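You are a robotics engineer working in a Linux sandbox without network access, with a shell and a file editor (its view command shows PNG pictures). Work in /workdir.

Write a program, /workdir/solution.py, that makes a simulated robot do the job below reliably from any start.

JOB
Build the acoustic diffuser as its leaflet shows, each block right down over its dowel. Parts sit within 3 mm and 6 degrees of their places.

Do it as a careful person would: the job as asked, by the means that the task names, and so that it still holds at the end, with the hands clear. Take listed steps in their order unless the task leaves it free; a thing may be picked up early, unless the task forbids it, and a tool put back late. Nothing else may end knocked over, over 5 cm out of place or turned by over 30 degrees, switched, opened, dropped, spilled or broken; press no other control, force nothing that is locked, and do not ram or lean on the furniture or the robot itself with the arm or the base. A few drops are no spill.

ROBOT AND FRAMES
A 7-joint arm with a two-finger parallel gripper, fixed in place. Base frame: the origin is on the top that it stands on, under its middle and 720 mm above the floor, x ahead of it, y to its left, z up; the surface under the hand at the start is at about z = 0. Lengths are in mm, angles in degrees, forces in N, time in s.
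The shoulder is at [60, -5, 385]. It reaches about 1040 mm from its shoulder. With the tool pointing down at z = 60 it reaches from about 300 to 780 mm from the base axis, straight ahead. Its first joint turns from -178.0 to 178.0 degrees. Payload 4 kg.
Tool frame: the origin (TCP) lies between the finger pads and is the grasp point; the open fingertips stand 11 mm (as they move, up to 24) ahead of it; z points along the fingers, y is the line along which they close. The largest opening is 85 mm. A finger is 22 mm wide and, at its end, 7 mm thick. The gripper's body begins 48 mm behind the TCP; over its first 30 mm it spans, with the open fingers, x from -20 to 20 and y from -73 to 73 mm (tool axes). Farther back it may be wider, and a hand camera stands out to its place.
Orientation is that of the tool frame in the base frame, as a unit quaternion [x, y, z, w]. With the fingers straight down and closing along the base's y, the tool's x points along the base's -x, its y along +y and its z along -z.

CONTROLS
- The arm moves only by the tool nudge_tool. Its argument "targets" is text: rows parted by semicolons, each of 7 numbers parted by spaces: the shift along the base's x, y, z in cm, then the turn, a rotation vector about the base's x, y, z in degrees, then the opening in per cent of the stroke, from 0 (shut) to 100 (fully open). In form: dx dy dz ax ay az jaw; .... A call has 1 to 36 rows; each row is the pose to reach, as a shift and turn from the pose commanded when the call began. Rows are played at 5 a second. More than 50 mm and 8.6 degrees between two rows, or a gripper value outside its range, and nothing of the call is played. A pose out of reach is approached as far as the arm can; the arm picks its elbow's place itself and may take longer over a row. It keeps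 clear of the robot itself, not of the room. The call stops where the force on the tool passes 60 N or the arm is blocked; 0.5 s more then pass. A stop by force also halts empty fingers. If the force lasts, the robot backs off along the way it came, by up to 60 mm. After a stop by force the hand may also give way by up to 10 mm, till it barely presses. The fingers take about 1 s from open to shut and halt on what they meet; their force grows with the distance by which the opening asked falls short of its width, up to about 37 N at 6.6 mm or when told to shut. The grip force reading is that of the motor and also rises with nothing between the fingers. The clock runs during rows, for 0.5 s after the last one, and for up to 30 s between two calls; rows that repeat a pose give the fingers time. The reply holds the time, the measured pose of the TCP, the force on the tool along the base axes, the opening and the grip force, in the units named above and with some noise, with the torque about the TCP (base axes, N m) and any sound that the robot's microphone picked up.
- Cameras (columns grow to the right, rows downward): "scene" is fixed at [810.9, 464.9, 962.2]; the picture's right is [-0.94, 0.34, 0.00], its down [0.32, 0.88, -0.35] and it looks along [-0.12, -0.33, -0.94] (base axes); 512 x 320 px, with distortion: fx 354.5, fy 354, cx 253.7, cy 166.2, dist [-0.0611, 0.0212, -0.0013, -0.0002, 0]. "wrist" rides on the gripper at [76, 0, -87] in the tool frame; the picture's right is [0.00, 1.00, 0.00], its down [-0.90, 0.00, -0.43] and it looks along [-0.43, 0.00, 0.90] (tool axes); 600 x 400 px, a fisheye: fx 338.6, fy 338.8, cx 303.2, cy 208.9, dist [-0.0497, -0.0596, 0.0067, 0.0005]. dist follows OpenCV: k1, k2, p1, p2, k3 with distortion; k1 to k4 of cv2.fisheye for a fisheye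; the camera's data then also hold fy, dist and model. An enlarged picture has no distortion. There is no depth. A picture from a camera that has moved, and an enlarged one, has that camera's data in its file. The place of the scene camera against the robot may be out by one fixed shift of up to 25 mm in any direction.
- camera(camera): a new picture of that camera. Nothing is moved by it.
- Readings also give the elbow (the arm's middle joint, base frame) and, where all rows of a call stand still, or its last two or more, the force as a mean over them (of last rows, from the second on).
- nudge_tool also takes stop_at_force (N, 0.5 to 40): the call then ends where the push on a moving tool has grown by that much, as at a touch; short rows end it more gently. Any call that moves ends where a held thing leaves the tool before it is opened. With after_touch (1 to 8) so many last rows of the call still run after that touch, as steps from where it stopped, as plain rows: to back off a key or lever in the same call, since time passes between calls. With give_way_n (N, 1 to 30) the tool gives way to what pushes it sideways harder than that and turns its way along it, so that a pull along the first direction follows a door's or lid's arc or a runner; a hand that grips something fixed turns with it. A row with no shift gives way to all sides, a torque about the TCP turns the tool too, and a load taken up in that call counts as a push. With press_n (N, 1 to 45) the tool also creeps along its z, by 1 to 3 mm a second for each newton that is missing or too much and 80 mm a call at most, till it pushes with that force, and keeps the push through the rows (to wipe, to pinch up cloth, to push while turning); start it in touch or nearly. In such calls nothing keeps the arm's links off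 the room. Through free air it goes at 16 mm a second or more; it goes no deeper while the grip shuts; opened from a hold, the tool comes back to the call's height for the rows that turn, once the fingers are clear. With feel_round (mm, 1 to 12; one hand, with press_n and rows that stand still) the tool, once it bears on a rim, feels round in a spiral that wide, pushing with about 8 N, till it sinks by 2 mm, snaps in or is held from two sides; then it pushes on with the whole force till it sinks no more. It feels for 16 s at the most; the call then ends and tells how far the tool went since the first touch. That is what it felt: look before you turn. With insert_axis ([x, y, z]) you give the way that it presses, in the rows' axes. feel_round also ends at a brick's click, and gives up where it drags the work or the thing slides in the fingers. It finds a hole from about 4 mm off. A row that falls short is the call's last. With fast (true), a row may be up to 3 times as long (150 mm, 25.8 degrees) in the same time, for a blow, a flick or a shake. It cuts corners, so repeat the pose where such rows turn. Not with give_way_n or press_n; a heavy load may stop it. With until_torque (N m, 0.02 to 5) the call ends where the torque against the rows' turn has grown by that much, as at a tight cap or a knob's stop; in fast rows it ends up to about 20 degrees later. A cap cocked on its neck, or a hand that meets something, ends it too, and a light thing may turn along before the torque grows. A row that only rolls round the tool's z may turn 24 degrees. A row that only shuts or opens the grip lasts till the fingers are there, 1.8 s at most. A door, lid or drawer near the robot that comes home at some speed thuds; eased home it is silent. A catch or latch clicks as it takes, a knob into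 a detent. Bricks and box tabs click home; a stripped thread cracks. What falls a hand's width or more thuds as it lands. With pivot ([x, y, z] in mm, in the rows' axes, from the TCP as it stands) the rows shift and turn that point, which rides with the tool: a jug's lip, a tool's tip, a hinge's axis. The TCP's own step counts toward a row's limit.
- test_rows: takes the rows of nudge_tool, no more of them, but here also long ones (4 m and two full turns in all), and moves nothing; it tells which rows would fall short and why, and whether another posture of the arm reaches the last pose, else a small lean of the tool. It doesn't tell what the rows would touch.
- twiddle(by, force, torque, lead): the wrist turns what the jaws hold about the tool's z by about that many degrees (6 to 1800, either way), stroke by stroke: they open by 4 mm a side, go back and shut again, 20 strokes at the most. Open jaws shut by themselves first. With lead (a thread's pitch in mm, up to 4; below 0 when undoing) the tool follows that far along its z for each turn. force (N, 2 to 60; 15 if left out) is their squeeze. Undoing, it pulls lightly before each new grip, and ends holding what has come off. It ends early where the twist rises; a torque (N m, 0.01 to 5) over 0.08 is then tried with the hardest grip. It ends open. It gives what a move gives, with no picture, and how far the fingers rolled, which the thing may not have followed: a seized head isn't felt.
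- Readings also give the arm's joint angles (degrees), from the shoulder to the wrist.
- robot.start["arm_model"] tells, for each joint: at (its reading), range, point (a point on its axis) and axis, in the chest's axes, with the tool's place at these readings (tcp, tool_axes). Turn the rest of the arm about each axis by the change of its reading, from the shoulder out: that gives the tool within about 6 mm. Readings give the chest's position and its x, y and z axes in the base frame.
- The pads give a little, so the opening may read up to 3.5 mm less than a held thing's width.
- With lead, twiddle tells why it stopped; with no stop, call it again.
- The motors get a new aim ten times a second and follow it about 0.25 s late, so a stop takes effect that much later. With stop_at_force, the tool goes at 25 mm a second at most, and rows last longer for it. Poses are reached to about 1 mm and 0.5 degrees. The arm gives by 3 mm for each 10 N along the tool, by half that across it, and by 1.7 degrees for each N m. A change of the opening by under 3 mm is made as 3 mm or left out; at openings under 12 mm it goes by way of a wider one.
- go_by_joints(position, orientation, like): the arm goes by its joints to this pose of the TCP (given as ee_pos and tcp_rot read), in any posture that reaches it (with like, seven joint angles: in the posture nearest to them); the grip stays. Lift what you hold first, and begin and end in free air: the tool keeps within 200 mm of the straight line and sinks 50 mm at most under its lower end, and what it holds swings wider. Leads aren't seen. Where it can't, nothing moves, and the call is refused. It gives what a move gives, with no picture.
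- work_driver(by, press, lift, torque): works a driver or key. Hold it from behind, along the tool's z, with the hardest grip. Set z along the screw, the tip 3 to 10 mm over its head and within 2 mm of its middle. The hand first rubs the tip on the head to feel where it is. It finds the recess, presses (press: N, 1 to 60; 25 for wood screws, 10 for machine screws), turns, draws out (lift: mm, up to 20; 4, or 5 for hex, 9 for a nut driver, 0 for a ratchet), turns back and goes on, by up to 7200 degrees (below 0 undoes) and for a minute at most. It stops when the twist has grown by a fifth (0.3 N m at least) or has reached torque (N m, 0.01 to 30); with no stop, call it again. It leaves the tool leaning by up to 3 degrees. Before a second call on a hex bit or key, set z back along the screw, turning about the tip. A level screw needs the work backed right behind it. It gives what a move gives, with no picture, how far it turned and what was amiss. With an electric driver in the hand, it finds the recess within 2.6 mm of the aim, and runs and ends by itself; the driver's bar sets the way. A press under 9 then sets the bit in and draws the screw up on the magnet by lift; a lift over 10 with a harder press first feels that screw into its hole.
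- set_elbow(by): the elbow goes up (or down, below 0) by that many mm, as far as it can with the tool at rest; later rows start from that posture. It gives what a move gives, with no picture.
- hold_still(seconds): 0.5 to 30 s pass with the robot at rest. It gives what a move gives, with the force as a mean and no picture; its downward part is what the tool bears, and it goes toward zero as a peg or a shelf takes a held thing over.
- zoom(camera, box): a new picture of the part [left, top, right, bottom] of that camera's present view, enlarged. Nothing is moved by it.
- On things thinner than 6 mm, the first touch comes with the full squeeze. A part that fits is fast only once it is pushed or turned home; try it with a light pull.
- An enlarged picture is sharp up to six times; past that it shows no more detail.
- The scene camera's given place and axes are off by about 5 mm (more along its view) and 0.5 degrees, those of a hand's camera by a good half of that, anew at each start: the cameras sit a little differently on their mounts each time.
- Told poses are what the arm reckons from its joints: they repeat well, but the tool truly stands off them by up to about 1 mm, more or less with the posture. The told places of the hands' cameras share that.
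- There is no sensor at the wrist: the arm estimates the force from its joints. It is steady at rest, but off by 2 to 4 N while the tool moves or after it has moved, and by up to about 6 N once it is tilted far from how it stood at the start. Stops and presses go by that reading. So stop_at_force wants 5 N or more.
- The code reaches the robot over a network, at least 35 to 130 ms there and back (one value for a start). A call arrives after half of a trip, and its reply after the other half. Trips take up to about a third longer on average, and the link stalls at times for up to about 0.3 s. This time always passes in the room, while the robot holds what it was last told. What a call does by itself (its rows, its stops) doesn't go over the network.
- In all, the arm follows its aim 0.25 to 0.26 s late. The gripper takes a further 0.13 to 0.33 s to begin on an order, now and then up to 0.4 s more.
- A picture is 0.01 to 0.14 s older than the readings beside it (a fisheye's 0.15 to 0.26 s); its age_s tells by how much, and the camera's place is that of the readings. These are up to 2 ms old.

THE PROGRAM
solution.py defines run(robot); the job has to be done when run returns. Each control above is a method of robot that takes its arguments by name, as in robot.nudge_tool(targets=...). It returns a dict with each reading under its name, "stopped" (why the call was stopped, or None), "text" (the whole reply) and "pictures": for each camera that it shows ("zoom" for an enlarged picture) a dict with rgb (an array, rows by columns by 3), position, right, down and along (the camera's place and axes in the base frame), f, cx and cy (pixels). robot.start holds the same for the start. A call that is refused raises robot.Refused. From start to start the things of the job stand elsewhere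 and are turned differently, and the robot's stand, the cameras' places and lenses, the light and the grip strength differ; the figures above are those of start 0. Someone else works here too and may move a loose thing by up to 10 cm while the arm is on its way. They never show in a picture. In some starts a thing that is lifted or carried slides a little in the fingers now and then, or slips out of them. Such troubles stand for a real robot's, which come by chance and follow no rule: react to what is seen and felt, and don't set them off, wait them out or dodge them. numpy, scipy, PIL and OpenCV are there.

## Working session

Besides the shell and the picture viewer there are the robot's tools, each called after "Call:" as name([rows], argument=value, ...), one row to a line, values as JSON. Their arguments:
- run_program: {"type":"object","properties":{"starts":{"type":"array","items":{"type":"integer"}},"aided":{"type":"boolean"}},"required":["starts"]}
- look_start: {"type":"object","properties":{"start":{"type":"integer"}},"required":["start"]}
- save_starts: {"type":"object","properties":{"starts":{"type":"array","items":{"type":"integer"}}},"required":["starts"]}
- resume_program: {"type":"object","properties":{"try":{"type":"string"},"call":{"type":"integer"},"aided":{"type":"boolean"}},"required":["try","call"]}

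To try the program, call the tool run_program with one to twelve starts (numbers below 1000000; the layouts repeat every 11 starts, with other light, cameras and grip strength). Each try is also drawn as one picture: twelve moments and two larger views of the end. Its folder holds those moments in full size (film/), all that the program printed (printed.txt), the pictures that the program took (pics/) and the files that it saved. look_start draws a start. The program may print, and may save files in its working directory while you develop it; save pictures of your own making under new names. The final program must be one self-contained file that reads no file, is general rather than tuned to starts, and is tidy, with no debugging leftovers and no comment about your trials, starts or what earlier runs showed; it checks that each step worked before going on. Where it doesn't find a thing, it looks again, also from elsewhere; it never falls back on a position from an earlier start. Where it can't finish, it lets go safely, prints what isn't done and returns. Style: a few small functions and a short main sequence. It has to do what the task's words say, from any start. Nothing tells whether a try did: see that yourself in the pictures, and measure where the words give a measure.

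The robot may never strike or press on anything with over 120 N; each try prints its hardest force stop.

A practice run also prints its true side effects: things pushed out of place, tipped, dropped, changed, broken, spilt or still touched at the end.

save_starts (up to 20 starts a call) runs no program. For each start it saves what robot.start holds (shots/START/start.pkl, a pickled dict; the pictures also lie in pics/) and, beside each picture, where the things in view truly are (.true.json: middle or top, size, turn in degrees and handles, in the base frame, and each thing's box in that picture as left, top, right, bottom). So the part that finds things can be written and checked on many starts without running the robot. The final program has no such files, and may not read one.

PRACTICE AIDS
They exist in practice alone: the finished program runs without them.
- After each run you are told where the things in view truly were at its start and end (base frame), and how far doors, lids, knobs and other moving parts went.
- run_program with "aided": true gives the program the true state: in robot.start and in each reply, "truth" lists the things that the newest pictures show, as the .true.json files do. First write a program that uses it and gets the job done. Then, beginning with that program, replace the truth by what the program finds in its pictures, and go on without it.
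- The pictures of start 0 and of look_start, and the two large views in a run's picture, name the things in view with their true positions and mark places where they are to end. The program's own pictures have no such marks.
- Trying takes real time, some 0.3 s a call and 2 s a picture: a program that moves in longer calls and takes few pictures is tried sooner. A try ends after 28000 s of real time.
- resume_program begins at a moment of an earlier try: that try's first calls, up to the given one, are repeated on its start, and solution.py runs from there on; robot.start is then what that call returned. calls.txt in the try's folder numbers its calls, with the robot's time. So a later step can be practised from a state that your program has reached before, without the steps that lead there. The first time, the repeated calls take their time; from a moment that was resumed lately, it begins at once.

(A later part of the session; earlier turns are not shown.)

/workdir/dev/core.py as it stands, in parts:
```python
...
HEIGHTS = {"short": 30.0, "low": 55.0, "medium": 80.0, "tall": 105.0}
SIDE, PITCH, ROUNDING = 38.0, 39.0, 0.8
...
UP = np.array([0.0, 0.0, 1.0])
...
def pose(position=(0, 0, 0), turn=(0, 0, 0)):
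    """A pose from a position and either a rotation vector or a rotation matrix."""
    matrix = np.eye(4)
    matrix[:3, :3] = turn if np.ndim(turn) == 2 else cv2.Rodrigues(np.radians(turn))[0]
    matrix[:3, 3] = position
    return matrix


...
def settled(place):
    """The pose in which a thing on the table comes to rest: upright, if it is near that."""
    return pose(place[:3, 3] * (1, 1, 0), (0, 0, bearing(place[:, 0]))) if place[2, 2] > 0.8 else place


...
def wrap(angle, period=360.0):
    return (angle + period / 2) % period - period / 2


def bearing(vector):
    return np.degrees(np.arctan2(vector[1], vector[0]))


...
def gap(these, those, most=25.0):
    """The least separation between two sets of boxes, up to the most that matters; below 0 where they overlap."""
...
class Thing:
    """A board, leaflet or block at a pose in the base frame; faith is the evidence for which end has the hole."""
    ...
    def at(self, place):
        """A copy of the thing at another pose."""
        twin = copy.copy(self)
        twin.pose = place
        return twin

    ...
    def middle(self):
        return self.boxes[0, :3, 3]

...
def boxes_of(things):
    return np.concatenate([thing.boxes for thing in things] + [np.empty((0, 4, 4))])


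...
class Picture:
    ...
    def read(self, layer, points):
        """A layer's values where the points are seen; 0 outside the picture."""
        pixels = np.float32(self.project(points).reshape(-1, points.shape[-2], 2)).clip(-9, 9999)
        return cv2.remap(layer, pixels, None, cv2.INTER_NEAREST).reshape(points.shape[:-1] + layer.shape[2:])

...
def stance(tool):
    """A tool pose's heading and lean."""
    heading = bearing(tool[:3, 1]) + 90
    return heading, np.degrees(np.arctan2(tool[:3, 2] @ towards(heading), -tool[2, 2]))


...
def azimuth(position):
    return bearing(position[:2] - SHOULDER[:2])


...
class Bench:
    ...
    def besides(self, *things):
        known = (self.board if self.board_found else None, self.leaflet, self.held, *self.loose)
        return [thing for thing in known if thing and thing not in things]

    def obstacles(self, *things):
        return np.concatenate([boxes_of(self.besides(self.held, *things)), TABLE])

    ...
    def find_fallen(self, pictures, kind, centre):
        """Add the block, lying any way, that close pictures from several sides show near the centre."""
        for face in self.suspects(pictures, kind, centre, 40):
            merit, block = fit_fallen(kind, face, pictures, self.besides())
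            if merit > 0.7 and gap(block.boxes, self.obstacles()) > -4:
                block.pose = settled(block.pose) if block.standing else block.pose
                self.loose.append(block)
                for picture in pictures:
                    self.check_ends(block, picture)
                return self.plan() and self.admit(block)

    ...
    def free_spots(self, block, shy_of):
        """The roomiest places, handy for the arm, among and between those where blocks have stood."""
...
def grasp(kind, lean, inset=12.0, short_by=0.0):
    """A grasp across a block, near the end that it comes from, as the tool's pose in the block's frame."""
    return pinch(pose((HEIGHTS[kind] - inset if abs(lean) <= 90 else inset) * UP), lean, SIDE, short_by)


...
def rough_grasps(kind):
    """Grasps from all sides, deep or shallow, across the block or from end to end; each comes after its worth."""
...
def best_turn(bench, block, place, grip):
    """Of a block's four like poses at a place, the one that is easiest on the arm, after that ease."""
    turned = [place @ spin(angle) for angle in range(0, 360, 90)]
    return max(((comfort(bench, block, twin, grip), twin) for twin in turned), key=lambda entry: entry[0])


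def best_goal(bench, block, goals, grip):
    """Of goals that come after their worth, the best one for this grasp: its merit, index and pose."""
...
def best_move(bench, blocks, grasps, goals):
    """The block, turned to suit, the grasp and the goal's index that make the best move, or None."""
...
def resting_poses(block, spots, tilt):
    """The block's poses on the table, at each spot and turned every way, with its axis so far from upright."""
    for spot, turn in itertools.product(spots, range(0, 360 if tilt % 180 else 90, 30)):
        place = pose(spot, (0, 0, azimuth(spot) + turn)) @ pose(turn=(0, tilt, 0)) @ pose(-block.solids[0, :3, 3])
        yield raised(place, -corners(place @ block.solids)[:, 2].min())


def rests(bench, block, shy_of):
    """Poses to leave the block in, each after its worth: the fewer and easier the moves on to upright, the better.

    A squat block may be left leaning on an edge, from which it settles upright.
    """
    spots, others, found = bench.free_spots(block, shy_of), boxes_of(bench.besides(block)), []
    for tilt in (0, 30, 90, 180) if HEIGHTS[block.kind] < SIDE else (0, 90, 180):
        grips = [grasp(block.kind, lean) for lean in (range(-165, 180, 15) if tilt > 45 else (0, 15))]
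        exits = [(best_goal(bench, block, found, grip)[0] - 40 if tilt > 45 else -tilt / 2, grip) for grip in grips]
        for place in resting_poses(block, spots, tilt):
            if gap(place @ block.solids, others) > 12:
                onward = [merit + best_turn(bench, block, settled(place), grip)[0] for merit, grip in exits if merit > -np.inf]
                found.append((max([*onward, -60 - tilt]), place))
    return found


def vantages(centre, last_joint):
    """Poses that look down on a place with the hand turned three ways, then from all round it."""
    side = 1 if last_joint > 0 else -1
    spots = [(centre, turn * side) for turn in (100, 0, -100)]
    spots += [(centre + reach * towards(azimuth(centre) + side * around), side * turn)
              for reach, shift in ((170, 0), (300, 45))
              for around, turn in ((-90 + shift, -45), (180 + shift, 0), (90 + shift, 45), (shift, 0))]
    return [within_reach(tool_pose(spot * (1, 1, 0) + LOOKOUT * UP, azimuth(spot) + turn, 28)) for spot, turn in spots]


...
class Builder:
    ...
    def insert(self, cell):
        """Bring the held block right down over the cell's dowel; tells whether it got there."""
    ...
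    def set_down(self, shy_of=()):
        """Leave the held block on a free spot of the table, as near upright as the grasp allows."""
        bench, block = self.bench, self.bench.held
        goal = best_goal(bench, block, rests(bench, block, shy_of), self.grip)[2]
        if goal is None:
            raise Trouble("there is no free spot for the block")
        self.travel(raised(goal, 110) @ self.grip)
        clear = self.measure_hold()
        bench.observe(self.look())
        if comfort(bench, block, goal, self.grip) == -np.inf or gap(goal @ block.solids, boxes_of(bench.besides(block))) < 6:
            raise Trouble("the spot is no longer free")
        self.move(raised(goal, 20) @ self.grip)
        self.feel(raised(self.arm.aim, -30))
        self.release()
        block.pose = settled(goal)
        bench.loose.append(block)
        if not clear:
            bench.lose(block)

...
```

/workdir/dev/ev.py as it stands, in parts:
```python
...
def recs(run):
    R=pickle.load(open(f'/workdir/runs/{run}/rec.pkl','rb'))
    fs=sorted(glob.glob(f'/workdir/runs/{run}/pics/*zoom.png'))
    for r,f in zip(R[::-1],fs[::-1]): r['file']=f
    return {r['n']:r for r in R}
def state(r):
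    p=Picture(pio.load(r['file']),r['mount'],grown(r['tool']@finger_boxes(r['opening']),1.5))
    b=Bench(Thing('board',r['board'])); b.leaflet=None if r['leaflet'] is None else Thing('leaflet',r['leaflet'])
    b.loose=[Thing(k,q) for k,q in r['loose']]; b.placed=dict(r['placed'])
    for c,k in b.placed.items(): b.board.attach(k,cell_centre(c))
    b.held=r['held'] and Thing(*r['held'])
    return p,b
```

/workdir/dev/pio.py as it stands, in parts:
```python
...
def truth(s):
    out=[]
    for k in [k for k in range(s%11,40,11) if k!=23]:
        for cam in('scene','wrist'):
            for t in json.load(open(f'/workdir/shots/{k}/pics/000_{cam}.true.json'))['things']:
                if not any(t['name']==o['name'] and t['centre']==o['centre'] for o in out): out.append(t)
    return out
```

```bash
cd /workdir && grep -n "" runs/017_start14/log.txt | sed -n 1,400p | cut -c1-220 | grep -v "refine\|held" | sed -n 40,130p; cat tmp/t13.py
```

```text
40:    [70 125s] hold True change [-0.33  0.36 -2.54  0.03  1.81  0.07] m 0.95
41:    [70 125s] board True [ 0.11  0.21 -0.22  0.18  0.01 -0.01] m [0.9 0.4]
42:    [71 126s] align err [-0.31  0.07  0.18 -0.    0.12 -0.03]
43:    [72 130s] feel False z 20.2 short 4.9 F [ 0.1 -0.2 -0.4]
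44:    [75 132s] admit True [ -0.08  -0.12   0.43  -0.24   0.16 -89.75]
45:[75 132s] PLACED (0, 0)
46:[75 132s] MAKE_WAY ['short(706.6,364.5,20.2/121 tilt 89)']
47:[75 132s] PICK short(706.6,364.5,20.2/121 tilt 89) lean -29 roll 109 grip [-28.53   0.    34.47] blean 60 err [-1.41 -0.55  1.22] truetilt 90
48:    [77 141s] ends short(707.7,363.7,18.4/111 tilt 90) depth/facing/scale [0.   0.54 1.43] faith 1.30  err [-0.3  -1.29 -0.58] truetilt 90
49:    [79 143s] ends short(707.7,363.7,19.0/108 tilt 90) depth/facing/scale [0.02 0.72 1.85] faith 1.52  err [-0.26 -1.35  0.  ] truetilt 90
50:    [81 148s] feel True z 48.0 short 0.5 F [-1.   2.3 -1.7]
51:    [83 150s] hold True change [ 0.06  0.25  0.05  0.02 -0.17  0.  ] m 1.00
52:[83 150s] SET_DOWN
53:    [85 160s] hold True change [-0.36 -0.46  0.21 -0.01 -0.09  0.01] m 1.00
54:    [86 160s] board False [ 0.  0. -0.  0. -0.  0.] m [0. 0.]
55:    [88 165s] feel False z -0.4 short 9.4 F [-1.8 -0.1 -1.2]
56:[90 168s] LEFT short(793.2,276.2,15.0/-9 tilt 0)
57:[90 168s] PICK short(793.2,276.2,15.0/-9 tilt 0) lean 15 roll -30 grip [-4.73  0.   35.66] blean 15 err [-1.84 -0.75  0.  ] truetilt 0
58:    [96 178s] feel True z 35.5 short 0.4 F [-1.9 -0.2 -1.7]
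59:    [98 179s] hold True change [ 0.3   0.16  0.26  0.02 -0.09 -0.02] m 1.00
60:[98 179s] INSERT (1, 2)
61:    [100 183s] hold True change [ 0.03 -0.39  0.   -0.02  0.53 -0.03] m 0.97
62:    [100 183s] board True [-0.25  1.08 -0.94 -0.01  0.3   0.11] m [0.95 0.62]
63:    [102 184s] hold True change [-0.02 -0.05  0.19 -0.03 -0.24 -0.  ] m 0.95
64:    [102 184s] board True [ 0.01  0.03  0.01  0.05  0.02 -0.  ] m [0.96 0.52]
65:    [103 185s] align err [-0.04 -0.03  0.44  0.02 -0.05 -0.21]
66:    [104 188s] feel True z 20.4 short 4.0 F [-3.5  0.8  4.2]
67:    [107 191s] admit True [  0.05  -0.27  -0.41   0.18   0.39 179.75]
68:[107 191s] PLACED (1, 2)
69:[107 191s] PICK low(733.1,30.0,27.0/0 tilt 0) lean -0 roll -2 grip [ 0.    0.   58.44] blean 0 err [-0.93 -0.01 -1.03] truetilt 0
70:    [113 202s] feel True z 57.5 short 0.8 F [-0.8  0.2 -0.8]
71:    [115 203s] hold True change [ 0.44  0.7   1.05  0.25 -0.12 -0.01] m 0.94
72:[115 203s] INSERT (2, 0)
73:[117 206s] *** DROP low [731.88  30.22 202.58] [14.86 -8.88  0.  ] 1 8
74:    [118] heard: thud
75:[122 213s] TROUBLE in move: the block slipped out of the fingers
76:[122 213s] SURVEY True True True ['low'] [736.69  38.23 173.34]
77:    TRUE tilted low di [806.0, 45.0, 19.0] 107.0 90
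78:    [125 219s] gone [] new [] moved ['medium(789.6,-28.1,39.4/-46 tilt 0) by 6', 'low(741.0,431.5,27.5/36 tilt 0) by 6'] doubted []
79:    [129 229s] suspects low 400 [[805.0, 46.0, 30.0]]
80:    [132 240s] approach True miss [-0.53  0.43  0.55  0.15  0.04  0.21] stance [63.55 48.  ] roll 87 J [-42.9, 61.6, 1.1, 41.9, 133.7, -93.4, -68.6]
81:[134 241s] UNTWIST [-42.9, 61.6, 1.1, 42.0, 133.7, -93.4, -68.6]
82:    -> [-35.5, 12.9, -15.5, 86.2, 4.5, 66.2, -3.9]
83:    [138 257s] suspects low 40 [[805.0, 46.0, 38.0]]
84:    [138 257s] fallen m 0.74 low(804.9,45.2,19.2/84 tilt 90) err [-1.09  0.2   0.21] truetilt 90
85:    [138 257s] ends low(804.9,45.2,19.2/84 tilt 90) depth/facing/scale [1.12 0.41 1.92] faith 1.50 FLIP err [-1.09  0.2   0.21] truetilt 90
86:[138 257s] PICK low(741.0,431.5,27.5/36 tilt 0) lean 20 roll 4 grip [-6.57  0.   61.04] blean 20 err [-6.02  2.47 -0.49] truetilt 0
87:    [140 272s] gone [] new [] moved ['low(745.6,429.3,27.3/36 tilt 0) by 5'] doubted []
88:    [144 280s] feel True z 60.1 short 0.2 F [-0.9 -0.4 -0.7]
89:    [146 281s] hold True change [ 0.22  0.69  0.85  0.15 -0.06 -0.01] m 1.00
90:[146 281s] INSERT (3, 2)
91:    [148 286s] hold True change [-0.19  0.01 -1.06 -0.06  0.19  0.07] m 1.00
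92:    [148 286s] board True [ 0.54  0.2  -0.97 -0.18  0.05  0.02] m [0.98 0.89]
93:    [150 287s] hold True change [ 0.6  -0.04  0.79  0.1  -0.25  0.02] m 0.98
94:    [150 287s] board True [-0.15 -0.09 -0.05 -0.01  0.03 -0.03] m [0.97 0.86]
95:    [151 288s] align err [ 0.24  0.08 -0.06 -0.29  0.01 -0.02]
96:    [152 291s] feel True z 38.7 short 0.8 F [-1.7 -0.1 -1.9]
97:    [153 291s] hold True change [-0.65  0.12  0.4   0.07  0.15 -0.04] m 1.00
98:    [153 291s] board True [ 0.1   0.11  0.12 -0.01 -0.04 -0.02] m [0.96 0.84]
99:    [154 292s] align err [ 0.09  0.19  0.45 -0.26  0.17 -0.04]
100:    [155 296s] feel False z 20.4 short 4.3 F [-2.6 -0.1  0.6]
101:    [158 298s] admit True [  0.09   0.11  -0.2   -0.05  -0.19 -89.97]
102:[158 298s] PLACED (3, 2)
103:[158 298s] PICK low(450.6,202.6,27.3/69 tilt 0) lean 8 roll 42 grip [-2.36  0.   59.81] blean 8 err [-4.42 -1.37 -0.69] truetilt 0
104:    [162 303s] gone [] new [] moved [] doubted ['medium(540.5,284.4,39.8/-43 tilt 0)']
105:    [164 308s] feel True z 60.2 short 0.5 F [-1.7 -1.6 -1.4]
106:    [166 310s] hold True change [ 0.15  0.65 -0.58  0.35  0.05  0.16] m 0.95
107:[166 310s] INSERT (2, 0)
108:    [168 314s] hold True change [-0.17  0.05 -0.23  0.15 -0.1  -0.01] m 0.89
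109:    [168 314s] board True [-0.03  0.02 -0.08 -0.04 -0.02  0.09] m [0.98 0.47]
110:    [170 316s] hold True change [-0.42  0.33  0.09  0.12  0.18 -0.03] m 1.00
111:    [170 316s] board True [ 0.28 -0.1   0.12 -0.05 -0.06 -0.02] m [0.98 0.52]
112:    [174 320s] align err [0.21 0.75 0.94 0.02 0.16 0.11]
113:    [175 323s] feel True z 40.1 short 0.6 F [ 0.3  1.  -0.6]
114:    [176 323s] hold True change [-0.04 -0.06 -0.07  0.03  0.24 -0.06] m 1.00
115:    [176 323s] board True [-0.18  0.08 -0.29 -0.06 -0.04 -0.01] m [0.97 0.52]
116:    [177 324s] align err [-0.35 -0.14 -0.02 -0.33  0.23  0.04]
117:    [178 327s] feel True z 19.8 short 3.6 F [-3.9 -1.   3.2]
118:    [181 330s] admit True [ -0.45   0.81  -0.25   0.45   0.53 -89.83]
119:[181 330s] PLACED (2, 0)
120:[181 330s] MAKE_WAY ['low(804.9,45.2,19.2/84 tilt 90)']
121:[181 330s] PICK medium(790.1,-28.9,38.9/44 tilt 0) lean 15 roll 46 grip [-4.73  0.   85.66] blean 15 err [-0.93  0.11 -1.06] truetilt 0
122:    [187 344s] feel True z 84.4 short 0.8 F [-1.  -0.1 -1. ]
123:    [189 346s] hold True change [ 0.9   0.72  1.12  0.25 -0.12  0.04] m 0.99
124:[189 346s] SET_DOWN
125:    [191 352s] hold True change [-0.24 -0.04 -0.13 -0.01  0.02 -0.05] m 0.99
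126:    [192 352s] board True [-0.41 -1.41  0.07 -0.03 -0.   -0.15] m [0.93 0.26]
127:    [194 358s] feel False z -0.3 short 9.7 F [-1.3 -0.7 -1.1]
128:[196 360s] LEFT medium(642.5,358.0,40.0/32 tilt 0)
129:[196 360s] MAKE_WAY ['low(804.5,45.1,18.4/131 tilt 90)']
130:[196 360s] PICK low(804.5,45.1,18.4/131 tilt 90) lean 15 roll 14 grip [-22.16   0.    21.56] blean 105 err [-1.48  0.1  -0.63] truetilt 90
import sys; sys.path.insert(0,'dev')
from ev import *
TRUE=dict(zip(CELLS,[list(HEIGHTS)[i] for i in [0,2,1,3, 3,1,2,0, 2,0,3,1]]))
rng=np.random.default_rng(int(sys.argv[1]))
def fresh(s):
    T=true_things(s)
    bench=Bench([t for t in T if t.kind=='board'][0]); bench.leaflet=[t for t in T if t.kind=='leaflet'][0]
    bench.loose=[t for t in T if t.kind in HEIGHTS]; bench.homes=[t.pose[:3,3].copy() for t in bench.loose]
    return bench
for it in range(int(sys.argv[2])):
    s=rng.integers(11); bench=fresh(s); n=rng.choice([2,2,2,5,5,8,11]); order=sorted(bench.loose,key=lambda b:HEIGHTS[b.kind]+rng.random())
    for b in order[:n]:
        c=[c for c in CELLS if TRUE[c]==b.kind and c not in bench.placed][0]
        bench.loose.remove(b); bench.placed[c]=b.kind; bench.board.attach(b.kind,cell_centre(c))
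    b=order[n] if n<len(order) else None
    if b is None: continue
    home=b.pose[:3,3].copy(); H=HEIGHTS[b.kind]; tilt=rng.choice([90,90,90,180])
    while True:
        c=home+rng.normal(0,50,3)*(1,1,0)
        b.pose=pose(c+(19 if tilt==90 else H/2)*UP,(0,0,rng.uniform(0,360)))@pose(turn=(0,tilt,0))@pose(-H/2*UP)
        g=gap(b.boxes,bench.obstacles(b)[:-1])
        if g>0 and (g<6 or it%3): break
    out=[f's{s} n{n} {b.kind} r{np.linalg.norm(c):.0f} t{tilt} g{g:.0f}']; t0=time.time()
    for step in range(5):
        if b.standing: break
        for blk in [o for o in sorted(bench.loose,key=lambda o:np.linalg.norm(o.middle-b.middle)) if np.linalg.norm(o.middle-b.middle)<130]:
            goals=rests(bench,blk,[] if blk is b else [b]); mv=best_move(bench,[blk],rough_grasps(blk.kind),goals)
            if mv: break
        else: out.append('NONE'); break
        _,grip,ix=mv; t1=blk.pose@grip
        m,ix,place=best_goal(bench,blk,goals,grip); t2=place@grip; blk.pose=settled(place)
        out.append(('' if blk is b else 'OTHER ')+f'w{width_of(blk,grip):.0f} L{stance(t1)[1]:.0f}>{stance(t2)[1]:.0f} r{roll(t1):.0f}>{roll(t2):.0f} t{np.degrees(np.arccos(place[2,2].clip(-1,1))):.0f} ({len(goals)})')
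    print(it,' | '.join(out),'OK' if b.standing else 'FAIL','%.0fs'%(time.time()-t0),flush=True)
```

```bash
cd /workdir && sed -n '129,175p' runs/017_start14/log.txt | cut -c1-200; grep -n "LEFT\|MAKE_WAY\|PICK" runs/017_start14/log.txt | sed -n 20,90p | cut -c1-150
```

```text
[196 360s] MAKE_WAY ['low(804.5,45.1,18.4/131 tilt 90)']
[196 360s] PICK low(804.5,45.1,18.4/131 tilt 90) lean 15 roll 14 grip [-22.16   0.    21.56] blean 105 err [-1.48  0.1  -0.63] truetilt 90
    [202 372s] feel True z 40.9 short 0.6 F [-2.5  0.2 -1.4]
    [204 374s] hold True change [-0.01  0.45  0.9   0.07 -0.15  0.  ] m 0.97
[204 374s] SET_DOWN
    [206 378s] hold True change [-0.3  -0.3  -0.06 -0.11  3.58  0.05] m 1.00
    [207 378s] board False [-0.  0. -0. -0. -0.  0.] m [0.91 0.06]
    [209 383s] feel False z 23.1 short 14.4 F [ 0.4 -0.8 -0.3]
[211 386s] LEFT low(840.5,121.6,19.0/9 tilt 90)
[211 386s] MAKE_WAY ['low(840.5,121.6,19.0/9 tilt 90)']
[211 386s] PICK low(840.5,121.6,19.0/9 tilt 90) lean 15 roll 0 grip [-22.16   0.    21.56] blean 105 err [-0.5   0.63  0.  ] truetilt 90
    TRUE tilted low di [841.0, 121.0, 19.0] 99.0 90
    [217 396s] feel True z 41.0 short 1.1 F [-0.2 -1.1 -2.3]
    [219 398s] hold True change [-0.21  0.33  1.36  0.14  0.02 -0.16] m 1.00
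[219 398s] SET_DOWN
    [221 403s] hold True change [-0.26 -0.1  -0.12  0.1  -0.1  -0.05] m 1.00
    [222 403s] board False [-0.  0. -0. -0. -0.  0.] m [0.81 0.06]
    [224 408s] feel False z 19.4 short 10.5 F [-2.6 -0.2  0. ]
[226 411s] LEFT low(840.5,121.6,19.0/9 tilt 90)
[226 411s] MAKE_WAY ['low(840.5,121.6,19.0/9 tilt 90)']
[226 411s] PICK low(840.5,121.6,19.0/9 tilt 90) lean 15 roll 0 grip [-22.16   0.    21.56] blean 105 err [-2.5  -0.37  0.  ] truetilt 90
    TRUE tilted low di [843.0, 122.0, 19.0] 99.0 90
    [232 422s] feel True z 41.9 short 0.3 F [-0.7 -0.2 -1.1]
    [234 424s] hold True change [ 0.81  0.63 -0.35  0.04 -0.05 -0.06] m 0.99
[234 424s] SET_DOWN
    [236 428s] hold True change [-0.65 -0.32 -0.14 -0.02 -0.06 -0.07] m 1.00
    [237 428s] board False [-0.  0. -0. -0. -0.  0.] m [0.84 0.05]
    [239 434s] feel False z 19.7 short 11.0 F [-2.3  1.5 -1. ]
[241 436s] LEFT low(840.5,121.6,19.0/9 tilt 90)
[241 436s] MAKE_WAY ['low(840.5,121.6,19.0/9 tilt 90)']
[241 436s] PICK low(840.5,121.6,19.0/9 tilt 90) lean 15 roll 0 grip [-22.16   0.    21.56] blean 105 err [-3.5  -0.37  0.  ] truetilt 90
    TRUE tilted low di [844.0, 122.0, 19.0] 99.0 90
    [247 447s] feel True z 41.0 short 0.9 F [-1.9 -0.2 -1.3]
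    [249 449s] hold True change [-0.04  0.29 -0.14  0.06  0.04 -0.19] m 1.00
[249 449s] SET_DOWN
    [251 453s] hold True change [-0.41  0.1  -0.44  0.05  0.15 -0.15] m 1.00
    [252 453s] board False [-0.  0. -0. -0. -0.  0.] m [0.94 0.05]
    [254 459s] feel False z 19.3 short 10.6 F [-1.7 -0.2 -0.1]
[256 461s] LEFT low(840.5,121.6,19.0/9 tilt 90)
[256 461s] MAKE_WAY ['low(840.5,121.6,19.0/9 tilt 90)']
[256 461s] PICK low(840.5,121.6,19.0/9 tilt 90) lean 15 roll 0 grip [-22.16   0.    21.56] blean 105 err [-4.5  -0.37  0.  ] truetilt 90
    TRUE tilted low di [845.0, 122.0, 19.0] 99.0 90
    [262 472s] feel True z 40.0 short 0.7 F [-1.6 -0.3 -0.5]
    [264 474s] hold True change [-1.06  0.32 -0.2  -0.01 -0.13 -0.24] m 0.93
[264 474s] SET_DOWN
    [266 477s] hold True change [-0.2  -0.15 -0.09 -0.01  0.01 -0.13] m 0.96
    [267 477s] board False [-0.  0. -0. -0. -0.  0.] m [0.92 0.06]
148:[226 411s] MAKE_WAY ['low(840.5,121.6,19.0/9 tilt 90)']
149:[226 411s] PICK low(840.5,121.6,19.0/9 tilt 90) lean 15 roll 0 grip [-22.16   0.    21.56] blean 105 err [-2.5  -0.37  0.  ] truetilt 90
157:[241 436s] LEFT low(840.5,121.6,19.0/9 tilt 90)
158:[241 436s] MAKE_WAY ['low(840.5,121.6,19.0/9 tilt 90)']
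159:[241 436s] PICK low(840.5,121.6,19.0/9 tilt 90) lean 15 roll 0 grip [-22.16   0.    21.56] blean 105 err [-3.5  -0.37  0.  ] truetilt 90
167:[256 461s] LEFT low(840.5,121.6,19.0/9 tilt 90)
168:[256 461s] MAKE_WAY ['low(840.5,121.6,19.0/9 tilt 90)']
169:[256 461s] PICK low(840.5,121.6,19.0/9 tilt 90) lean 15 roll 0 grip [-22.16   0.    21.56] blean 105 err [-4.5  -0.37  0.  ] truetilt 90
177:[271 485s] LEFT low(840.5,121.6,19.0/9 tilt 90)
178:[271 485s] MAKE_WAY ['low(840.5,121.6,19.0/9 tilt 90)']
179:[271 485s] PICK low(840.5,121.6,19.0/9 tilt 90) lean 15 roll 0 grip [-22.16   0.    21.56] blean 105 err [-2.5  -0.37  0.  ] truetilt 90
186:[286 510s] LEFT low(840.5,121.6,19.0/9 tilt 90)
187:[286 510s] MAKE_WAY ['low(840.5,121.6,19.0/9 tilt 90)']
188:[286 510s] PICK low(840.5,121.6,19.0/9 tilt 90) lean 15 roll 0 grip [-22.16   0.    21.56] blean 105 err [-1.5  -0.37  0.  ] truetilt 90
196:[301 537s] LEFT low(840.5,121.6,19.0/9 tilt 90)
197:[301 537s] MAKE_WAY ['low(840.5,121.6,19.0/9 tilt 90)']
198:[301 537s] PICK low(840.5,121.6,19.0/9 tilt 90) lean 15 roll 0 grip [-22.16   0.    21.56] blean 105 err [-3.5  -0.37  0.  ] truetilt 90
205:[316 562s] LEFT low(840.5,121.6,19.0/9 tilt 90)
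206:[316 562s] MAKE_WAY ['low(840.5,121.6,19.0/9 tilt 90)']
207:[316 562s] PICK low(840.5,121.6,19.0/9 tilt 90) lean 15 roll 0 grip [-22.16   0.    21.56] blean 105 err [-3.5  -0.37  0.  ] truetilt 90
214:[331 587s] LEFT low(840.5,121.6,19.0/9 tilt 90)
215:[331 587s] MAKE_WAY ['low(840.5,121.6,19.0/9 tilt 90)']
216:[331 587s] PICK low(840.5,121.6,19.0/9 tilt 90) lean 15 roll 0 grip [-22.16   0.    21.56] blean 105 err [-1.5  -0.37  0.  ] truetilt 90
223:[346 613s] LEFT low(754.4,316.9,19.0/25 tilt 90)
224:[346 613s] MAKE_WAY ['low(754.4,316.9,19.0/25 tilt 90)']
225:[346 613s] PICK low(754.4,316.9,19.0/25 tilt 90) lean 15 roll 0 grip [-22.16   0.    21.56] blean 105 err [-2.62 -1.15  0.  ] truetilt 90
233:[361 638s] LEFT low(840.5,121.6,19.0/9 tilt 90)
234:[361 638s] MAKE_WAY ['low(840.5,121.6,19.0/9 tilt 90)']
235:[361 638s] PICK low(840.5,121.6,19.0/9 tilt 90) lean 15 roll 0 grip [-22.16   0.    21.56] blean 105 err [-2.5  -0.37  0.  ] truetilt 90
242:[376 662s] LEFT low(840.5,121.6,19.0/9 tilt 90)
243:[376 662s] MAKE_WAY ['low(840.5,121.6,19.0/9 tilt 90)']
244:[376 662s] PICK low(840.5,121.6,19.0/9 tilt 90) lean 15 roll 0 grip [-22.16   0.    21.56] blean 105 err [-3.5  -1.37  0.  ] truetilt 90
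252:[391 687s] LEFT low(840.5,121.6,19.0/9 tilt 90)
253:[391 687s] MAKE_WAY ['low(840.5,121.6,19.0/9 tilt 90)']
254:[391 687s] PICK low(840.5,121.6,19.0/9 tilt 90) lean 15 roll 0 grip [-22.16   0.    21.56] blean 105 err [-3.5  -0.37  0.  ] truetilt 90
261:[406 712s] LEFT low(840.5,121.6,19.0/9 tilt 90)
262:[406 712s] MAKE_WAY ['low(840.5,121.6,19.0/9 tilt 90)']
263:[406 712s] PICK low(840.5,121.6,19.0/9 tilt 90) lean 15 roll 0 grip [-22.16   0.    21.56] blean 105 err [-3.5  -0.37  0.  ] truetilt 90
270:[421 736s] LEFT low(840.5,121.6,19.0/9 tilt 90)
271:[421 736s] MAKE_WAY ['low(840.5,121.6,19.0/9 tilt 90)']
272:[421 736s] PICK low(840.5,121.6,19.0/9 tilt 90) lean 15 roll 0 grip [-22.16   0.    21.56] blean 105 err [-1.5  -0.37  0.  ] truetilt 90
279:[436 760s] LEFT low(840.5,121.6,19.0/9 tilt 90)
280:[436 760s] MAKE_WAY ['low(840.5,121.6,19.0/9 tilt 90)']
281:[436 760s] PICK low(840.5,121.6,19.0/9 tilt 90) lean 15 roll 0 grip [-22.16   0.    21.56] blean 105 err [-3.5  -0.37  0.  ] truetilt 90
288:[451 785s] LEFT low(840.5,121.6,19.0/9 tilt 90)
289:[451 785s] MAKE_WAY ['low(840.5,121.6,19.0/9 tilt 90)']
290:[451 785s] PICK low(840.5,121.6,19.0/9 tilt 90) lean 15 roll 0 grip [-22.16   0.    21.56] blean 105 err [-3.5  -0.37  0.  ] truetilt 90
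297:[466 808s] LEFT low(840.5,121.6,19.0/9 tilt 90)
298:[466 808s] MAKE_WAY ['low(840.5,121.6,19.0/9 tilt 90)']
299:[466 808s] PICK low(840.5,121.6,19.0/9 tilt 90) lean 15 roll 0 grip [-22.16   0.    21.56] blean 105 err [ 1.5  -1.37  0.  ] truetilt 90
312:[490 853s] MAKE_WAY ['low(833.2,46.9,19.9/-61 tilt 90)']
313:[490 853s] PICK low(833.2,46.9,19.9/-61 tilt 90) lean 45 roll -65 grip [-14.29 -14.29  27.5 ] blean 90 err [-1.85  0.89  0.91] truetilt 90
320:[505 894s] LEFT low(840.5,121.6,19.0/39 tilt 90)
321:[505 894s] MAKE_WAY ['low(840.5,121.6,19.0/39 tilt 90)']
322:[505 894s] PICK low(840.5,121.6,19.0/53 tilt 90) lean -45 roll 119 grip [-16.22   0.    43.72] blean 45 err [-0.5  -0.37  0.  ] truetilt 90
332:[520 926s] LEFT low(793.2,276.2,27.5/21 tilt 0)
333:[520 926s] PICK low(793.2,276.2,27.5/21 tilt 0) lean 15 roll 0 grip [-4.73  0.   60.66] blean 15 err [-0.84 -0.75 -0.5 ] truetilt 0
351:[546 965s] PICK medium(642.4,359.5,39.7/31 tilt 0) lean -0 roll -0 grip [ 0.    0.   83.44] blean 0 err [-2.61  1.55 -0.26] truetilt 0
367:[567 998s] PICK medium(505.4,238.5,40.6/48 tilt 0) lean -0 roll 20 grip [ 0.    0.   83.44] blean 0 err [-0.58 -0.55  0.65] truetilt 0
383:[589 1031s] PICK medium(540.3,283.8,40.3/47 tilt 0) lean -0 roll 16 grip [ 0.    0.   83.44] blean 0 err [-1.71 -0.16  0.35] truetilt 0
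396:[617 1081s] MAKE_WAY ['medium(571.0,320.8,19.3/18 tilt 90)']
397:[617 1081s] PICK medium(571.0,320.8,19.3/101 tilt 90) lean -30 roll 75 grip [-19.87   0.    51.47] blean 60 err [-1.02  0.82  0.31] truetilt 90
406:[632 1120s] LEFT medium(642.5,358.0,40.0/32 tilt 0)
407:[632 1120s] PICK medium(642.5,358.0,40.0/32 tilt 0) lean 0 roll 0 grip [ 0.    0.   83.44] blean 0 err [-1.45  0.97  0.  ] truetilt 0
423:[663 1177s] MAKE_WAY ['medium(827.6,215.6,19.8/28 tilt 90)']
424:[663 1177s] PICK medium(827.6,215.6,19.8/9 tilt 90) lean 15 roll -6 grip [-2.2  -8.21 40.  ] blean 90 err [-1.38  0.59  0.76] truetilt 90
431:[678 1216s] LEFT medium(539.3,285.1,19.0/31 tilt 90)
432:[678 1216s] MAKE_WAY ['medium(539.3,285.1,19.0/31 tilt 90)']
433:[678 1216s] PICK medium(539.3,285.1,19.0/45 tilt 90) lean -30 roll 89 grip [-19.87   0.    51.47] blean 60 err [-1.72  0.08  0.  ] truetilt 90
443:[693 1248s] LEFT medium(642.5,358.0,40.0/32 tilt 0)
444:[693 1248s] PICK medium(642.5,358.0,40.0/32 tilt 0) lean 0 roll 0 grip [ 0.    0.   83.44] blean 0 err [-0.45 -0.03  0.  ] truetilt 0
```

```bash
cd /workdir && cat > tmp/t18.py <<'E'
import sys; sys.path.insert(0,'dev')
from ev import *
for s in range(11):
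    print(s,[(t['name'],t['centre'],t.get('size')) for t in pio.truth(s) if 'block' not in t['name'] and 'leaflet' not in t['name']])
R=recs('017_start14')
n=max(k for k in R if k<=226); r=R[n]; p,b=state(r); b.homes=r['homes']; b.held=None
blk=Thing('low',pose((840.5,121.6,19),(0,0,9))@pose(turn=(0,90,0))@pose(-27.5*UP)); b.loose.append(blk)
print([ (t.kind,t.middle.round()) for t in b.loose], b.board.middle, b.leaflet.pose[:3,3])
print(np.round(b.free_spots(blk,[])))
G=rests(b,blk,[])
for w,pl in G:
    t=blk.at(pl); print('%.0f'%w,t.middle.round(),'tilt %.0f'%np.degrees(np.arccos(pl[2,2].clip(-1,1))),'turn %.0f'%wrap(bearing(pl[:,2])-azimuth(t.middle)))
E
python3 tmp/t18.py | cut -c1-420 | awk 'NR<20 || /tilt 90/'
```

```text
0 [('diffuser board', [737.0, 255.0, 17.0], [185.0, 162.0, 34.0]), ('white jumper plug', [445.0, 403.0, 7.0], [13.0, 13.0, 71.0]), ('white jumper lead', [351.0, 334.0, 3.0], None), ('white jumper plug', [420.0, 428.0, 7.0], [13.0, 13.0, 71.0]), ('red jumper plug', [387.0, 461.0, 7.0], [13.0, 13.0, 71.0]), ('red jumper plug', [362.0, 486.0, 7.0], [13.0, 13.0, 71.0])]
1 [('diffuser board', [649.0, 157.0, 17.0], [185.0, 162.0, 34.0]), ('white jumper plug', [445.0, 403.0, 7.0], [13.0, 13.0, 71.0]), ('white jumper lead', [351.0, 334.0, 3.0], None)]
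2 [('diffuser board', [734.0, 226.0, 17.0], [185.0, 162.0, 34.0]), ('white jumper lead', [351.0, 334.0, 3.0], None), ('white jumper plug', [445.0, 403.0, 7.0], [13.0, 13.0, 71.0])]
3 [('diffuser board', [637.0, 147.0, 17.0], [185.0, 162.0, 34.0]), ('white jumper plug', [445.0, 403.0, 7.0], [13.0, 13.0, 71.0]), ('white jumper lead', [351.0, 334.0, 3.0], None), ('white jumper plug', [420.0, 428.0, 7.0], [13.0, 13.0, 71.0])]
4 [('diffuser board', [602.0, 112.0, 17.0], [185.0, 162.0, 34.0]), ('white jumper lead', [351.0, 334.0, 3.0], None), ('white jumper plug', [445.0, 403.0, 7.0], [13.0, 13.0, 71.0])]
5 [('diffuser board', [669.0, -359.0, 17.0], [185.0, 162.0, 34.0]), ('red jumper plug', [599.0, 88.0, 7.0], [13.0, 13.0, 71.0]), ('red jumper plug', [599.0, 52.0, 7.0], [13.0, 13.0, 71.0]), ('red jumper lead', [484.0, 70.0, 3.0], None), ('white jumper lead', [485.0, -12.0, 3.0], None)]
6 [('diffuser board', [636.0, 178.0, 17.0], [185.0, 162.0, 34.0]), ('voice chain chart', [328.0, -441.0, 133.0], [420.0, 193.0, 265.0]), ('red jumper lead', [315.0, -131.0, 3.0], None), ('white jumper lead', [373.0, -73.0, 3.0], None), ('white jumper plug', [304.0, 21.0, 7.0], [13.0, 13.0, 71.0])]
7 [('diffuser board', [612.0, 119.0, 17.0], [185.0, 162.0, 34.0])]
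8 [('diffuser board', [679.0, 166.0, 17.0], [185.0, 162.0, 34.0]), ('white jumper plug', [445.0, 403.0, 7.0], [13.0, 13.0, 71.0]), ('white jumper lead', [351.0, 334.0, 3.0], None), ('white jumper plug', [420.0, 428.0, 7.0], [13.0, 13.0, 71.0])]
9 [('diffuser board', [705.0, 221.0, 17.0], [185.0, 162.0, 34.0]), ('white jumper lead', [351.0, 334.0, 3.0], None), ('red jumper lead', [293.0, 392.0, 3.0], None), ('white jumper plug', [445.0, 403.0, 7.0], [13.0, 13.0, 71.0])]
10 [('diffuser board', [539.0, 238.0, 17.0], [185.0, 162.0, 34.0]), ('white jumper lead', [373.0, -73.0, 3.0], None), ('white jumper plug', [304.0, 21.0, 7.0], [13.0, 13.0, 71.0]), ('white jumper plug', [279.0, -5.0, 7.0], [13.0, 13.0, 71.0])]
[('tall', array([672., -17.,  52.])), ('medium', array([505., 238.,  40.])), ('tall', array([723., -87.,  52.])), ('medium', array([540., 285.,  40.])), ('tall', array([387., 275.,  53.])), ('medium', array([643., 358.,  40.])), ('low', array([840., 122.,  19.]))] [635.63 148.38  10.05] [465.57 -40.2    0.63]
[[782.  18.  -0.]
 [754. 317.   0.]
 [793. 276.  -0.]
 [840. 122.  -0.]
 [746. 431.  -0.]]
-4 [782.  18.  28.] tilt 0 turn -1
-4 [782.  18.  28.] tilt 0 turn -1
-150 [782.  18.  19.] tilt 90 turn 0
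-150 [782.  18.  19.] tilt 90 turn 30
-150 [782.  18.  19.] tilt 90 turn 60
-150 [782.  18.  19.] tilt 90 turn 90
-60 [782.  18.  19.] tilt 90 turn 120
-150 [782.  18.  19.] tilt 90 turn 150
-150 [782.  18.  19.] tilt 90 turn 180
-150 [782.  18.  19.] tilt 90 turn -150
-150 [782.  18.  19.] tilt 90 turn -120
-150 [782.  18.  19.] tilt 90 turn -90
-150 [782.  18.  19.] tilt 90 turn -60
-150 [782.  18.  19.] tilt 90 turn -30
-150 [754. 317.  19.] tilt 90 turn 0
-150 [754. 317.  19.] tilt 90 turn 30
-150 [754. 317.  19.] tilt 90 turn 60
-150 [754. 317.  19.] tilt 90 turn 90
-150 [754. 317.  19.] tilt 90 turn 120
-150 [754. 317.  19.] tilt 90 turn 150
-150 [754. 317.  19.] tilt 90 turn -180
-150 [754. 317.  19.] tilt 90 turn -150
-59 [754. 317.  19.] tilt 90 turn -120
-150 [754. 317.  19.] tilt 90 turn -90
-150 [754. 317.  19.] tilt 90 turn -60
-150 [754. 317.  19.] tilt 90 turn -30
-150 [793. 276.  19.] tilt 90 turn 0
-150 [793. 276.  19.] tilt 90 turn 30
-150 [793. 276.  19.] tilt 90 turn 60
-150 [793. 276.  19.] tilt 90 turn 90
-150 [793. 276.  19.] tilt 90 turn 120
-59 [793. 276.  19.] tilt 90 turn 150
-68 [793. 276.  19.] tilt 90 turn 180
-59 [793. 276.  19.] tilt 90 turn -150
-59 [793. 276.  19.] tilt 90 turn -120
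-150 [793. 276.  19.] tilt 90 turn -90
-150 [793. 276.  19.] tilt 90 turn -60
-150 [793. 276.  19.] tilt 90 turn -30
-150 [840. 122.  19.] tilt 90 turn 0
-150 [840. 122.  19.] tilt 90 turn 30
-150 [840. 122.  19.] tilt 90 turn 60
-150 [840. 122.  19.] tilt 90 turn 90
-58 [840. 122.  19.] tilt 90 turn 120
-59 [840. 122.  19.] tilt 90 turn 150
-71 [840. 122.  19.] tilt 90 turn 180
-59 [840. 122.  19.] tilt 90 turn -150
-59 [840. 122.  19.] tilt 90 turn -120
-150 [840. 122.  19.] tilt 90 turn -90
-150 [840. 122.  19.] tilt 90 turn -60
-150 [840. 122.  19.] tilt 90 turn -30
-150 [746. 431.  19.] tilt 90 turn 0
-150 [746. 431.  19.] tilt 90 turn 30
-150 [746. 431.  19.] tilt 90 turn 60
-150 [746. 431.  19.] tilt 90 turn 90
-150 [746. 431.  19.] tilt 90 turn 120
-65 [746. 431.  19.] tilt 90 turn 150
-150 [746. 431.  19.] tilt 90 turn 180
-65 [746. 431.  19.] tilt 90 turn -150
-150 [746. 431.  19.] tilt 90 turn -120
-150 [746. 431.  19.] tilt 90 turn -90
-150 [746. 431.  19.] tilt 90 turn -60
-150 [746. 431.  19.] tilt 90 turn -30
```

```bash
cd /workdir && cp -r src tmp/src_v2 && python3 - <<'E'
import re
p='src/e_plan.py'; s=open(p).read()
a=s.index('def rests('); b=s.index('def vantages(')
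s=s[:a]+'''def rests(bench, block, shy_of):
    """Poses to leave the block in, each after its worth: the fewer and easier the moves on to upright, the better.

    A squat block may be left leaning on an edge, from which it settles upright.
    """
    def eases(place, leans):
        return [best_turn(bench, block, place, grasp(block.kind, lean))[0] for lean in leans]

    spots, others = bench.free_spots(block, shy_of), boxes_of(bench.besides(block))
    found = [(tilt, place) for tilt in ((0, 30, 90, 180) if HEIGHTS[block.kind] < SIDE else (0, 90, 180))
             for place in resting_poses(block, spots, tilt) if gap(place @ block.solids, others) > 12]
    if not found:
        return []
    worth = np.array([max(-60, *eases(settled(place), (0, 15))) - tilt / 2 if tilt < 45 else -np.inf
                      for tilt, place in found])
    ease = np.array([eases(place, range(-165, 180, 15)) for _, place in found])
    for _ in range(4):
        worth = np.maximum(worth, (ease + (ease + worth[:, None]).max(0)).max(1) - 70)
    return [(value, place) for value, (_, place) in zip(worth, found)]


'''+s[b:]
open(p,'w').write(s)
p='src/f_skills.py'; s=open(p).read()
s=s.replace("""        goal = best_goal(bench, block, rests(bench, block, shy_of), self.grip)[2]
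""","""        goals = [(max(worth, -500), place) for worth, place in rests(bench, block, shy_of)]
        goal = best_goal(bench, block, goals, self.grip)[2]
""")
open(p,'w').write(s)
p='src/d_bench.py'; s=open(p).read()
s=s.replace("if merit > 0.7 and gap(block.boxes, self.obstacles()) > -4:","if merit > 0.62 and gap(block.boxes, self.obstacles()) > -4:")
open(p,'w').write(s)
E
cat src/[a-z]_*.py > dev/core.py
cat >> tmp/t18.py <<'E'
print('----')
for i in range(5):
    if blk.standing: break
    t0=time.time(); G=rests(b,blk,[]); mv=best_move(b,[blk],rough_grasps('low'),G)
    _,grip,ix=mv; t1=blk.pose@grip; m,ix,place=best_goal(b,blk,G,grip); blk.pose=settled(place)
    print('STEP',m,np.array(stance(t1)),np.array(stance(place@grip)),blk.middle,'turn %.0f'%wrap(bearing(place[:,2])-azimuth(blk.middle)),place[2,2],time.time()-t0)
E
python3 tmp/t18.py | cut -c1-220 | grep STEP; (timeout 500 python3 tmp/t13.py 1 30 > tmp/o1.txt &  timeout 500 python3 tmp/t13.py 2 30 > tmp/o2.txt; wait); cat tmp/o1.txt tmp/o2.txt | cut -c1-220
```

```text
0 s5 n5 low r528 t90 g5 | w38 L-15>-15 r6>58 t90 (90) | w38 L45>-45 r62>58 t0 (90) OK 7s
1 s8 n5 low r836 t90 g25 | w55 L15>15 r-5>0 t90 (90) | w38 L-30>60 r89>61 t0 (90) OK 7s
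2 s1 n8 medium r791 t180 g25 | w38 L15>15 r10>0 t180 (90) | w38 L-45>45 r0>31 t90 (90) | w38 L-30>60 r29>0 t0 (90) OK 13s
3 s7 n2 short r760 t90 g1 | w38 L0>60 r-26>61 t30 (120) OK 3s
4 s7 n8 medium r838 t90 g25 | w80 L15>15 r8>0 t90 (90) | w38 L-45>45 r-89>0 t0 (90) OK 7s
5 s9 n5 low r588 t180 g25 | w38 L-45>45 r86>-63 t90 (90) | w38 L-30>60 r-58>-62 t0 (90) OK 9s
6 s1 n5 low r491 t90 g0 | w38 L-15>-15 r129>29 t90 (90) | w38 L45>-45 r31>58 t0 (90) OK 8s
7 s5 n2 short r709 t90 g25 | w38 L-15>45 r52>-92 t30 (150) OK 6s
8 s9 n2 short r729 t180 g25 | w38 L45>-45 r-91>28 t90 (148) | w38 L-0>60 r-150>0 t30 (148) OK 12s
9 s2 n2 short r734 t90 g2 | w38 L-0>60 r-103>62 t30 (150) OK 6s
10 s2 n5 low r773 t90 g25 | w55 L15>15 r3>0 t90 (90) | w38 L-30>60 r89>-31 t0 (90) OK 7s
11 s0 n2 short r862 t180 g25 | OTHER w38 L15>15 r0>0 t0 (82) | w38 L60>-30 r-42>29 t90 (148) | w38 L30>-30 r31>29 t30 (148) OK 19s
12 s3 n11 tall r704 t90 g1 | w38 L15>15 r-61>0 t90 (86) | w38 L-30>60 r0>0 t0 (86) OK 6s
13 s2 n5 low r686 t90 g25 | w38 L-0>-0 r42>-90 t90 (90) | w38 L-30>60 r89>-31 t0 (90) OK 5s
14 s3 n2 short r864 t90 g25 | OTHER w38 L15>15 r54>0 t0 (84) | w30 L30>30 r3>30 t90 (150) | w38 L-45>45 r119>0 t0 (150) OK 12s
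15 s9 n2 short r759 t90 g3 | w38 L-15>-15 r85>-59 t90 (148) | w38 L-30>60 r118>0 t0 (148) OK 12s
16 s6 n11 tall r528 t180 g25 | w38 L-45>45 r78>34 t90 (90) | w38 L-30>60 r29>0 t0 (90) OK 8s
17 s2 n5 low r754 t90 g8 | w55 L-15>-15 r144>30 t90 (90) | w38 L-30>60 r119>-31 t0 (90) OK 6s
18 s3 n5 low r710 t90 g3 | w38 L0>0 r70>90 t90 (90) | w38 L-30>60 r89>-31 t0 (90) OK 6s
19 s5 n8 medium r759 t90 g17 | w38 L-0>0 r-147>0 t90 (90) | w38 L-30>60 r0>-31 t0 (90) OK 9s
20 s10 n5 low r297 t90 g25 | w38 L-30>60 r-21>0 t0 (90) OK 3s
21 s9 n5 low r562 t90 g5 | w38 L0>0 r37>0 t90 (90) | w38 L45>-45 r0>88 t0 (90) OK 9s
22 s3 n2 short r780 t90 g2 | w30 L15>15 r-7>30 t90 (150) | w38 L-45>45 r119>61 t0 (150) OK 12s
23 s5 n8 medium r601 t90 g25 | w38 L-30>60 r75>-31 t0 (90) OK 6s
24 s3 n5 low r513 t90 g2 | w38 L15>15 r-36>92 t90 (90) | w38 L-30>60 r89>-31 t0 (90) OK 5s
25 s6 n8 medium r562 t90 g25 | w38 L-30>60 r-35>0 t0 (90) OK 5s
26 s7 n8 medium r528 t180 g25 | w38 L-45>45 r-39>65 t90 (90) | w38 L-30>60 r59>31 t0 (90) OK 5s
27 s4 n2 short r795 t90 g5 | OTHER w38 L-0>-0 r27>0 t0 (86) | OTHER w38 L15>15 r-6>0 t0 (70) | w30 L15>15 r-6>-30 t90 (150) | w38 L-45>45 r-119>-31 t0 (150) OK 23s
28 s3 n2 short r760 t90 g12 | w38 L15>-45 r-16>119 t30 (150) OK 6s
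29 s1 n2 short r942 t90 g25 | NONE FAIL 6s
0 s9 n2 short r559 t90 g4 | w38 L-30>60 r89>0 t0 (148) OK 6s
1 s7 n8 medium r498 t90 g18 | w38 L-15>-15 r45>-87 t90 (90) | w38 L-30>60 r89>31 t0 (90) OK 9s
2 s10 n5 low r331 t90 g25 | w38 L-15>-15 r-15>-89 t90 (90) | w38 L-30>60 r88>0 t0 (90) OK 7s
3 s3 n5 low r725 t90 g2 | OTHER w38 L-0>0 r-12>0 t0 (90) | w38 L30>30 r-4>-62 t90 (90) | w38 L-45>45 r119>0 t0 (90) OK 10s
4 s1 n11 tall r692 t180 g25 | w38 L60>-30 r-15>-29 t90 (90) | w38 L45>-45 r-31>0 t0 (90) OK 8s
5 s8 n2 short r978 t90 g25 | NONE FAIL 4s
6 s9 n11 tall r324 t90 g2 | NONE FAIL 2s
7 s3 n11 tall r647 t90 g1 | w38 L-0>0 r-14>0 t90 (86) | w38 L-30>60 r0>0 t0 (86) OK 5s
8 s8 n8 medium r567 t90 g11 | w38 L-45>45 r107>0 t0 (90) OK 5s
9 s9 n8 medium r635 t180 g3 | w38 L60>-30 r-59>59 t90 (90) | w38 L45>-45 r62>29 t0 (90) OK 12s
10 s4 n11 tall r673 t180 g18 | w38 L-45>45 r78>31 t90 (90) | w38 L-30>60 r29>0 t0 (90) OK 9s
11 s9 n8 medium r435 t90 g14 | w38 L-0>-0 r-89>0 t90 (90) | w38 L-30>60 r0>62 t0 (90) OK 10s
12 s10 n2 short r625 t90 g5 | w38 L-15>45 r-30>0 t30 (150) OK 7s
13 s0 n8 medium r532 t90 g25 | w38 L-45>45 r83>0 t0 (90) OK 6s
14 s4 n2 short r738 t90 g25 | w38 L-15>45 r-130>61 t30 (150) OK 7s
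15 s8 n11 tall r663 t180 g2 | w38 L-45>45 r97>31 t90 (90) | w38 L-30>60 r29>0 t0 (90) OK 9s
16 s1 n5 low r602 t90 g25 | w38 L45>-45 r10>58 t0 (90) OK 4s
17 s6 n11 tall r805 t180 g25 | w38 L60>-30 r-60>27 t90 (90) | w38 L45>-45 r31>0 t0 (90) OK 9s
18 s10 n5 low r494 t90 g6 | w55 L0>0 r27>0 t90 (90) | w38 L-30>60 r88>0 t0 (90) OK 7s
19 s5 n2 short r731 t180 g1 | OTHER w38 L-0>-0 r-28>0 t0 (44) | w38 L45>-45 r33>118 t90 (150) | w38 L-15>45 r-59>-91 t30 (150) OK 18s
20 s6 n11 tall r805 t90 g25 | NONE FAIL 2s
21 s10 n2 short r407 t180 g4 | w38 L-30>60 r-15>0 t90 (150) | w38 L-0>60 r0>0 t30 (150) OK 13s
22 s3 n2 short r755 t90 g8 | w38 L-15>45 r82>0 t30 (150) OK 5s
23 s5 n2 short r893 t90 g25 | w38 L30>-30 r32>59 t30 (150) OK 6s
24 s9 n5 low r593 t180 g5 | w38 L0>0 r11>30 t180 (90) | w38 L45>-45 r-61>-88 t90 (90) | w38 L-30>60 r87>-62 t0 (90) OK 13s
25 s5 n11 tall r416 t90 g15 | w38 L-0>-0 r50>-30 t90 (90) | w38 L45>-45 r-31>88 t0 (90) OK 10s
26 s4 n2 short r887 t180 g25 | w38 L30>30 r-37>31 t180 (150) | w38 L-45>45 r119>-31 t90 (150) | w30 L0>0 r-120>30 t90 (150) | w38 L-45>45 r119>-31 t0 (150) OK 25s
27 s2 n5 low r671 t90 g1 | w38 L-0>-0 r51>-90 t90 (90) | w38 L-30>60 r89>-31 t0 (90) OK 6s
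28 s9 n5 low r686 t90 g14 | w38 L15>15 r-12>0 t90 (90) | w38 L-30>60 r0>-62 t0 (90) OK 8s
29 s4 n2 short r832 t90 g25 | w30 L15>15 r19>30 t90 (150) | w38 L-45>45 r119>-31 t0 (150) OK 12sTraceback (most recent call last):
  File "/workdir/tmp/t18.py", line 17, in <module>
    _,grip,ix=mv; t1=blk.pose@grip; m,ix,place=best_goal(b,blk,G,grip); blk.pose=settled(place)
    ^^^^^^^^^
TypeError: cannot unpack non-iterable NoneType object
```

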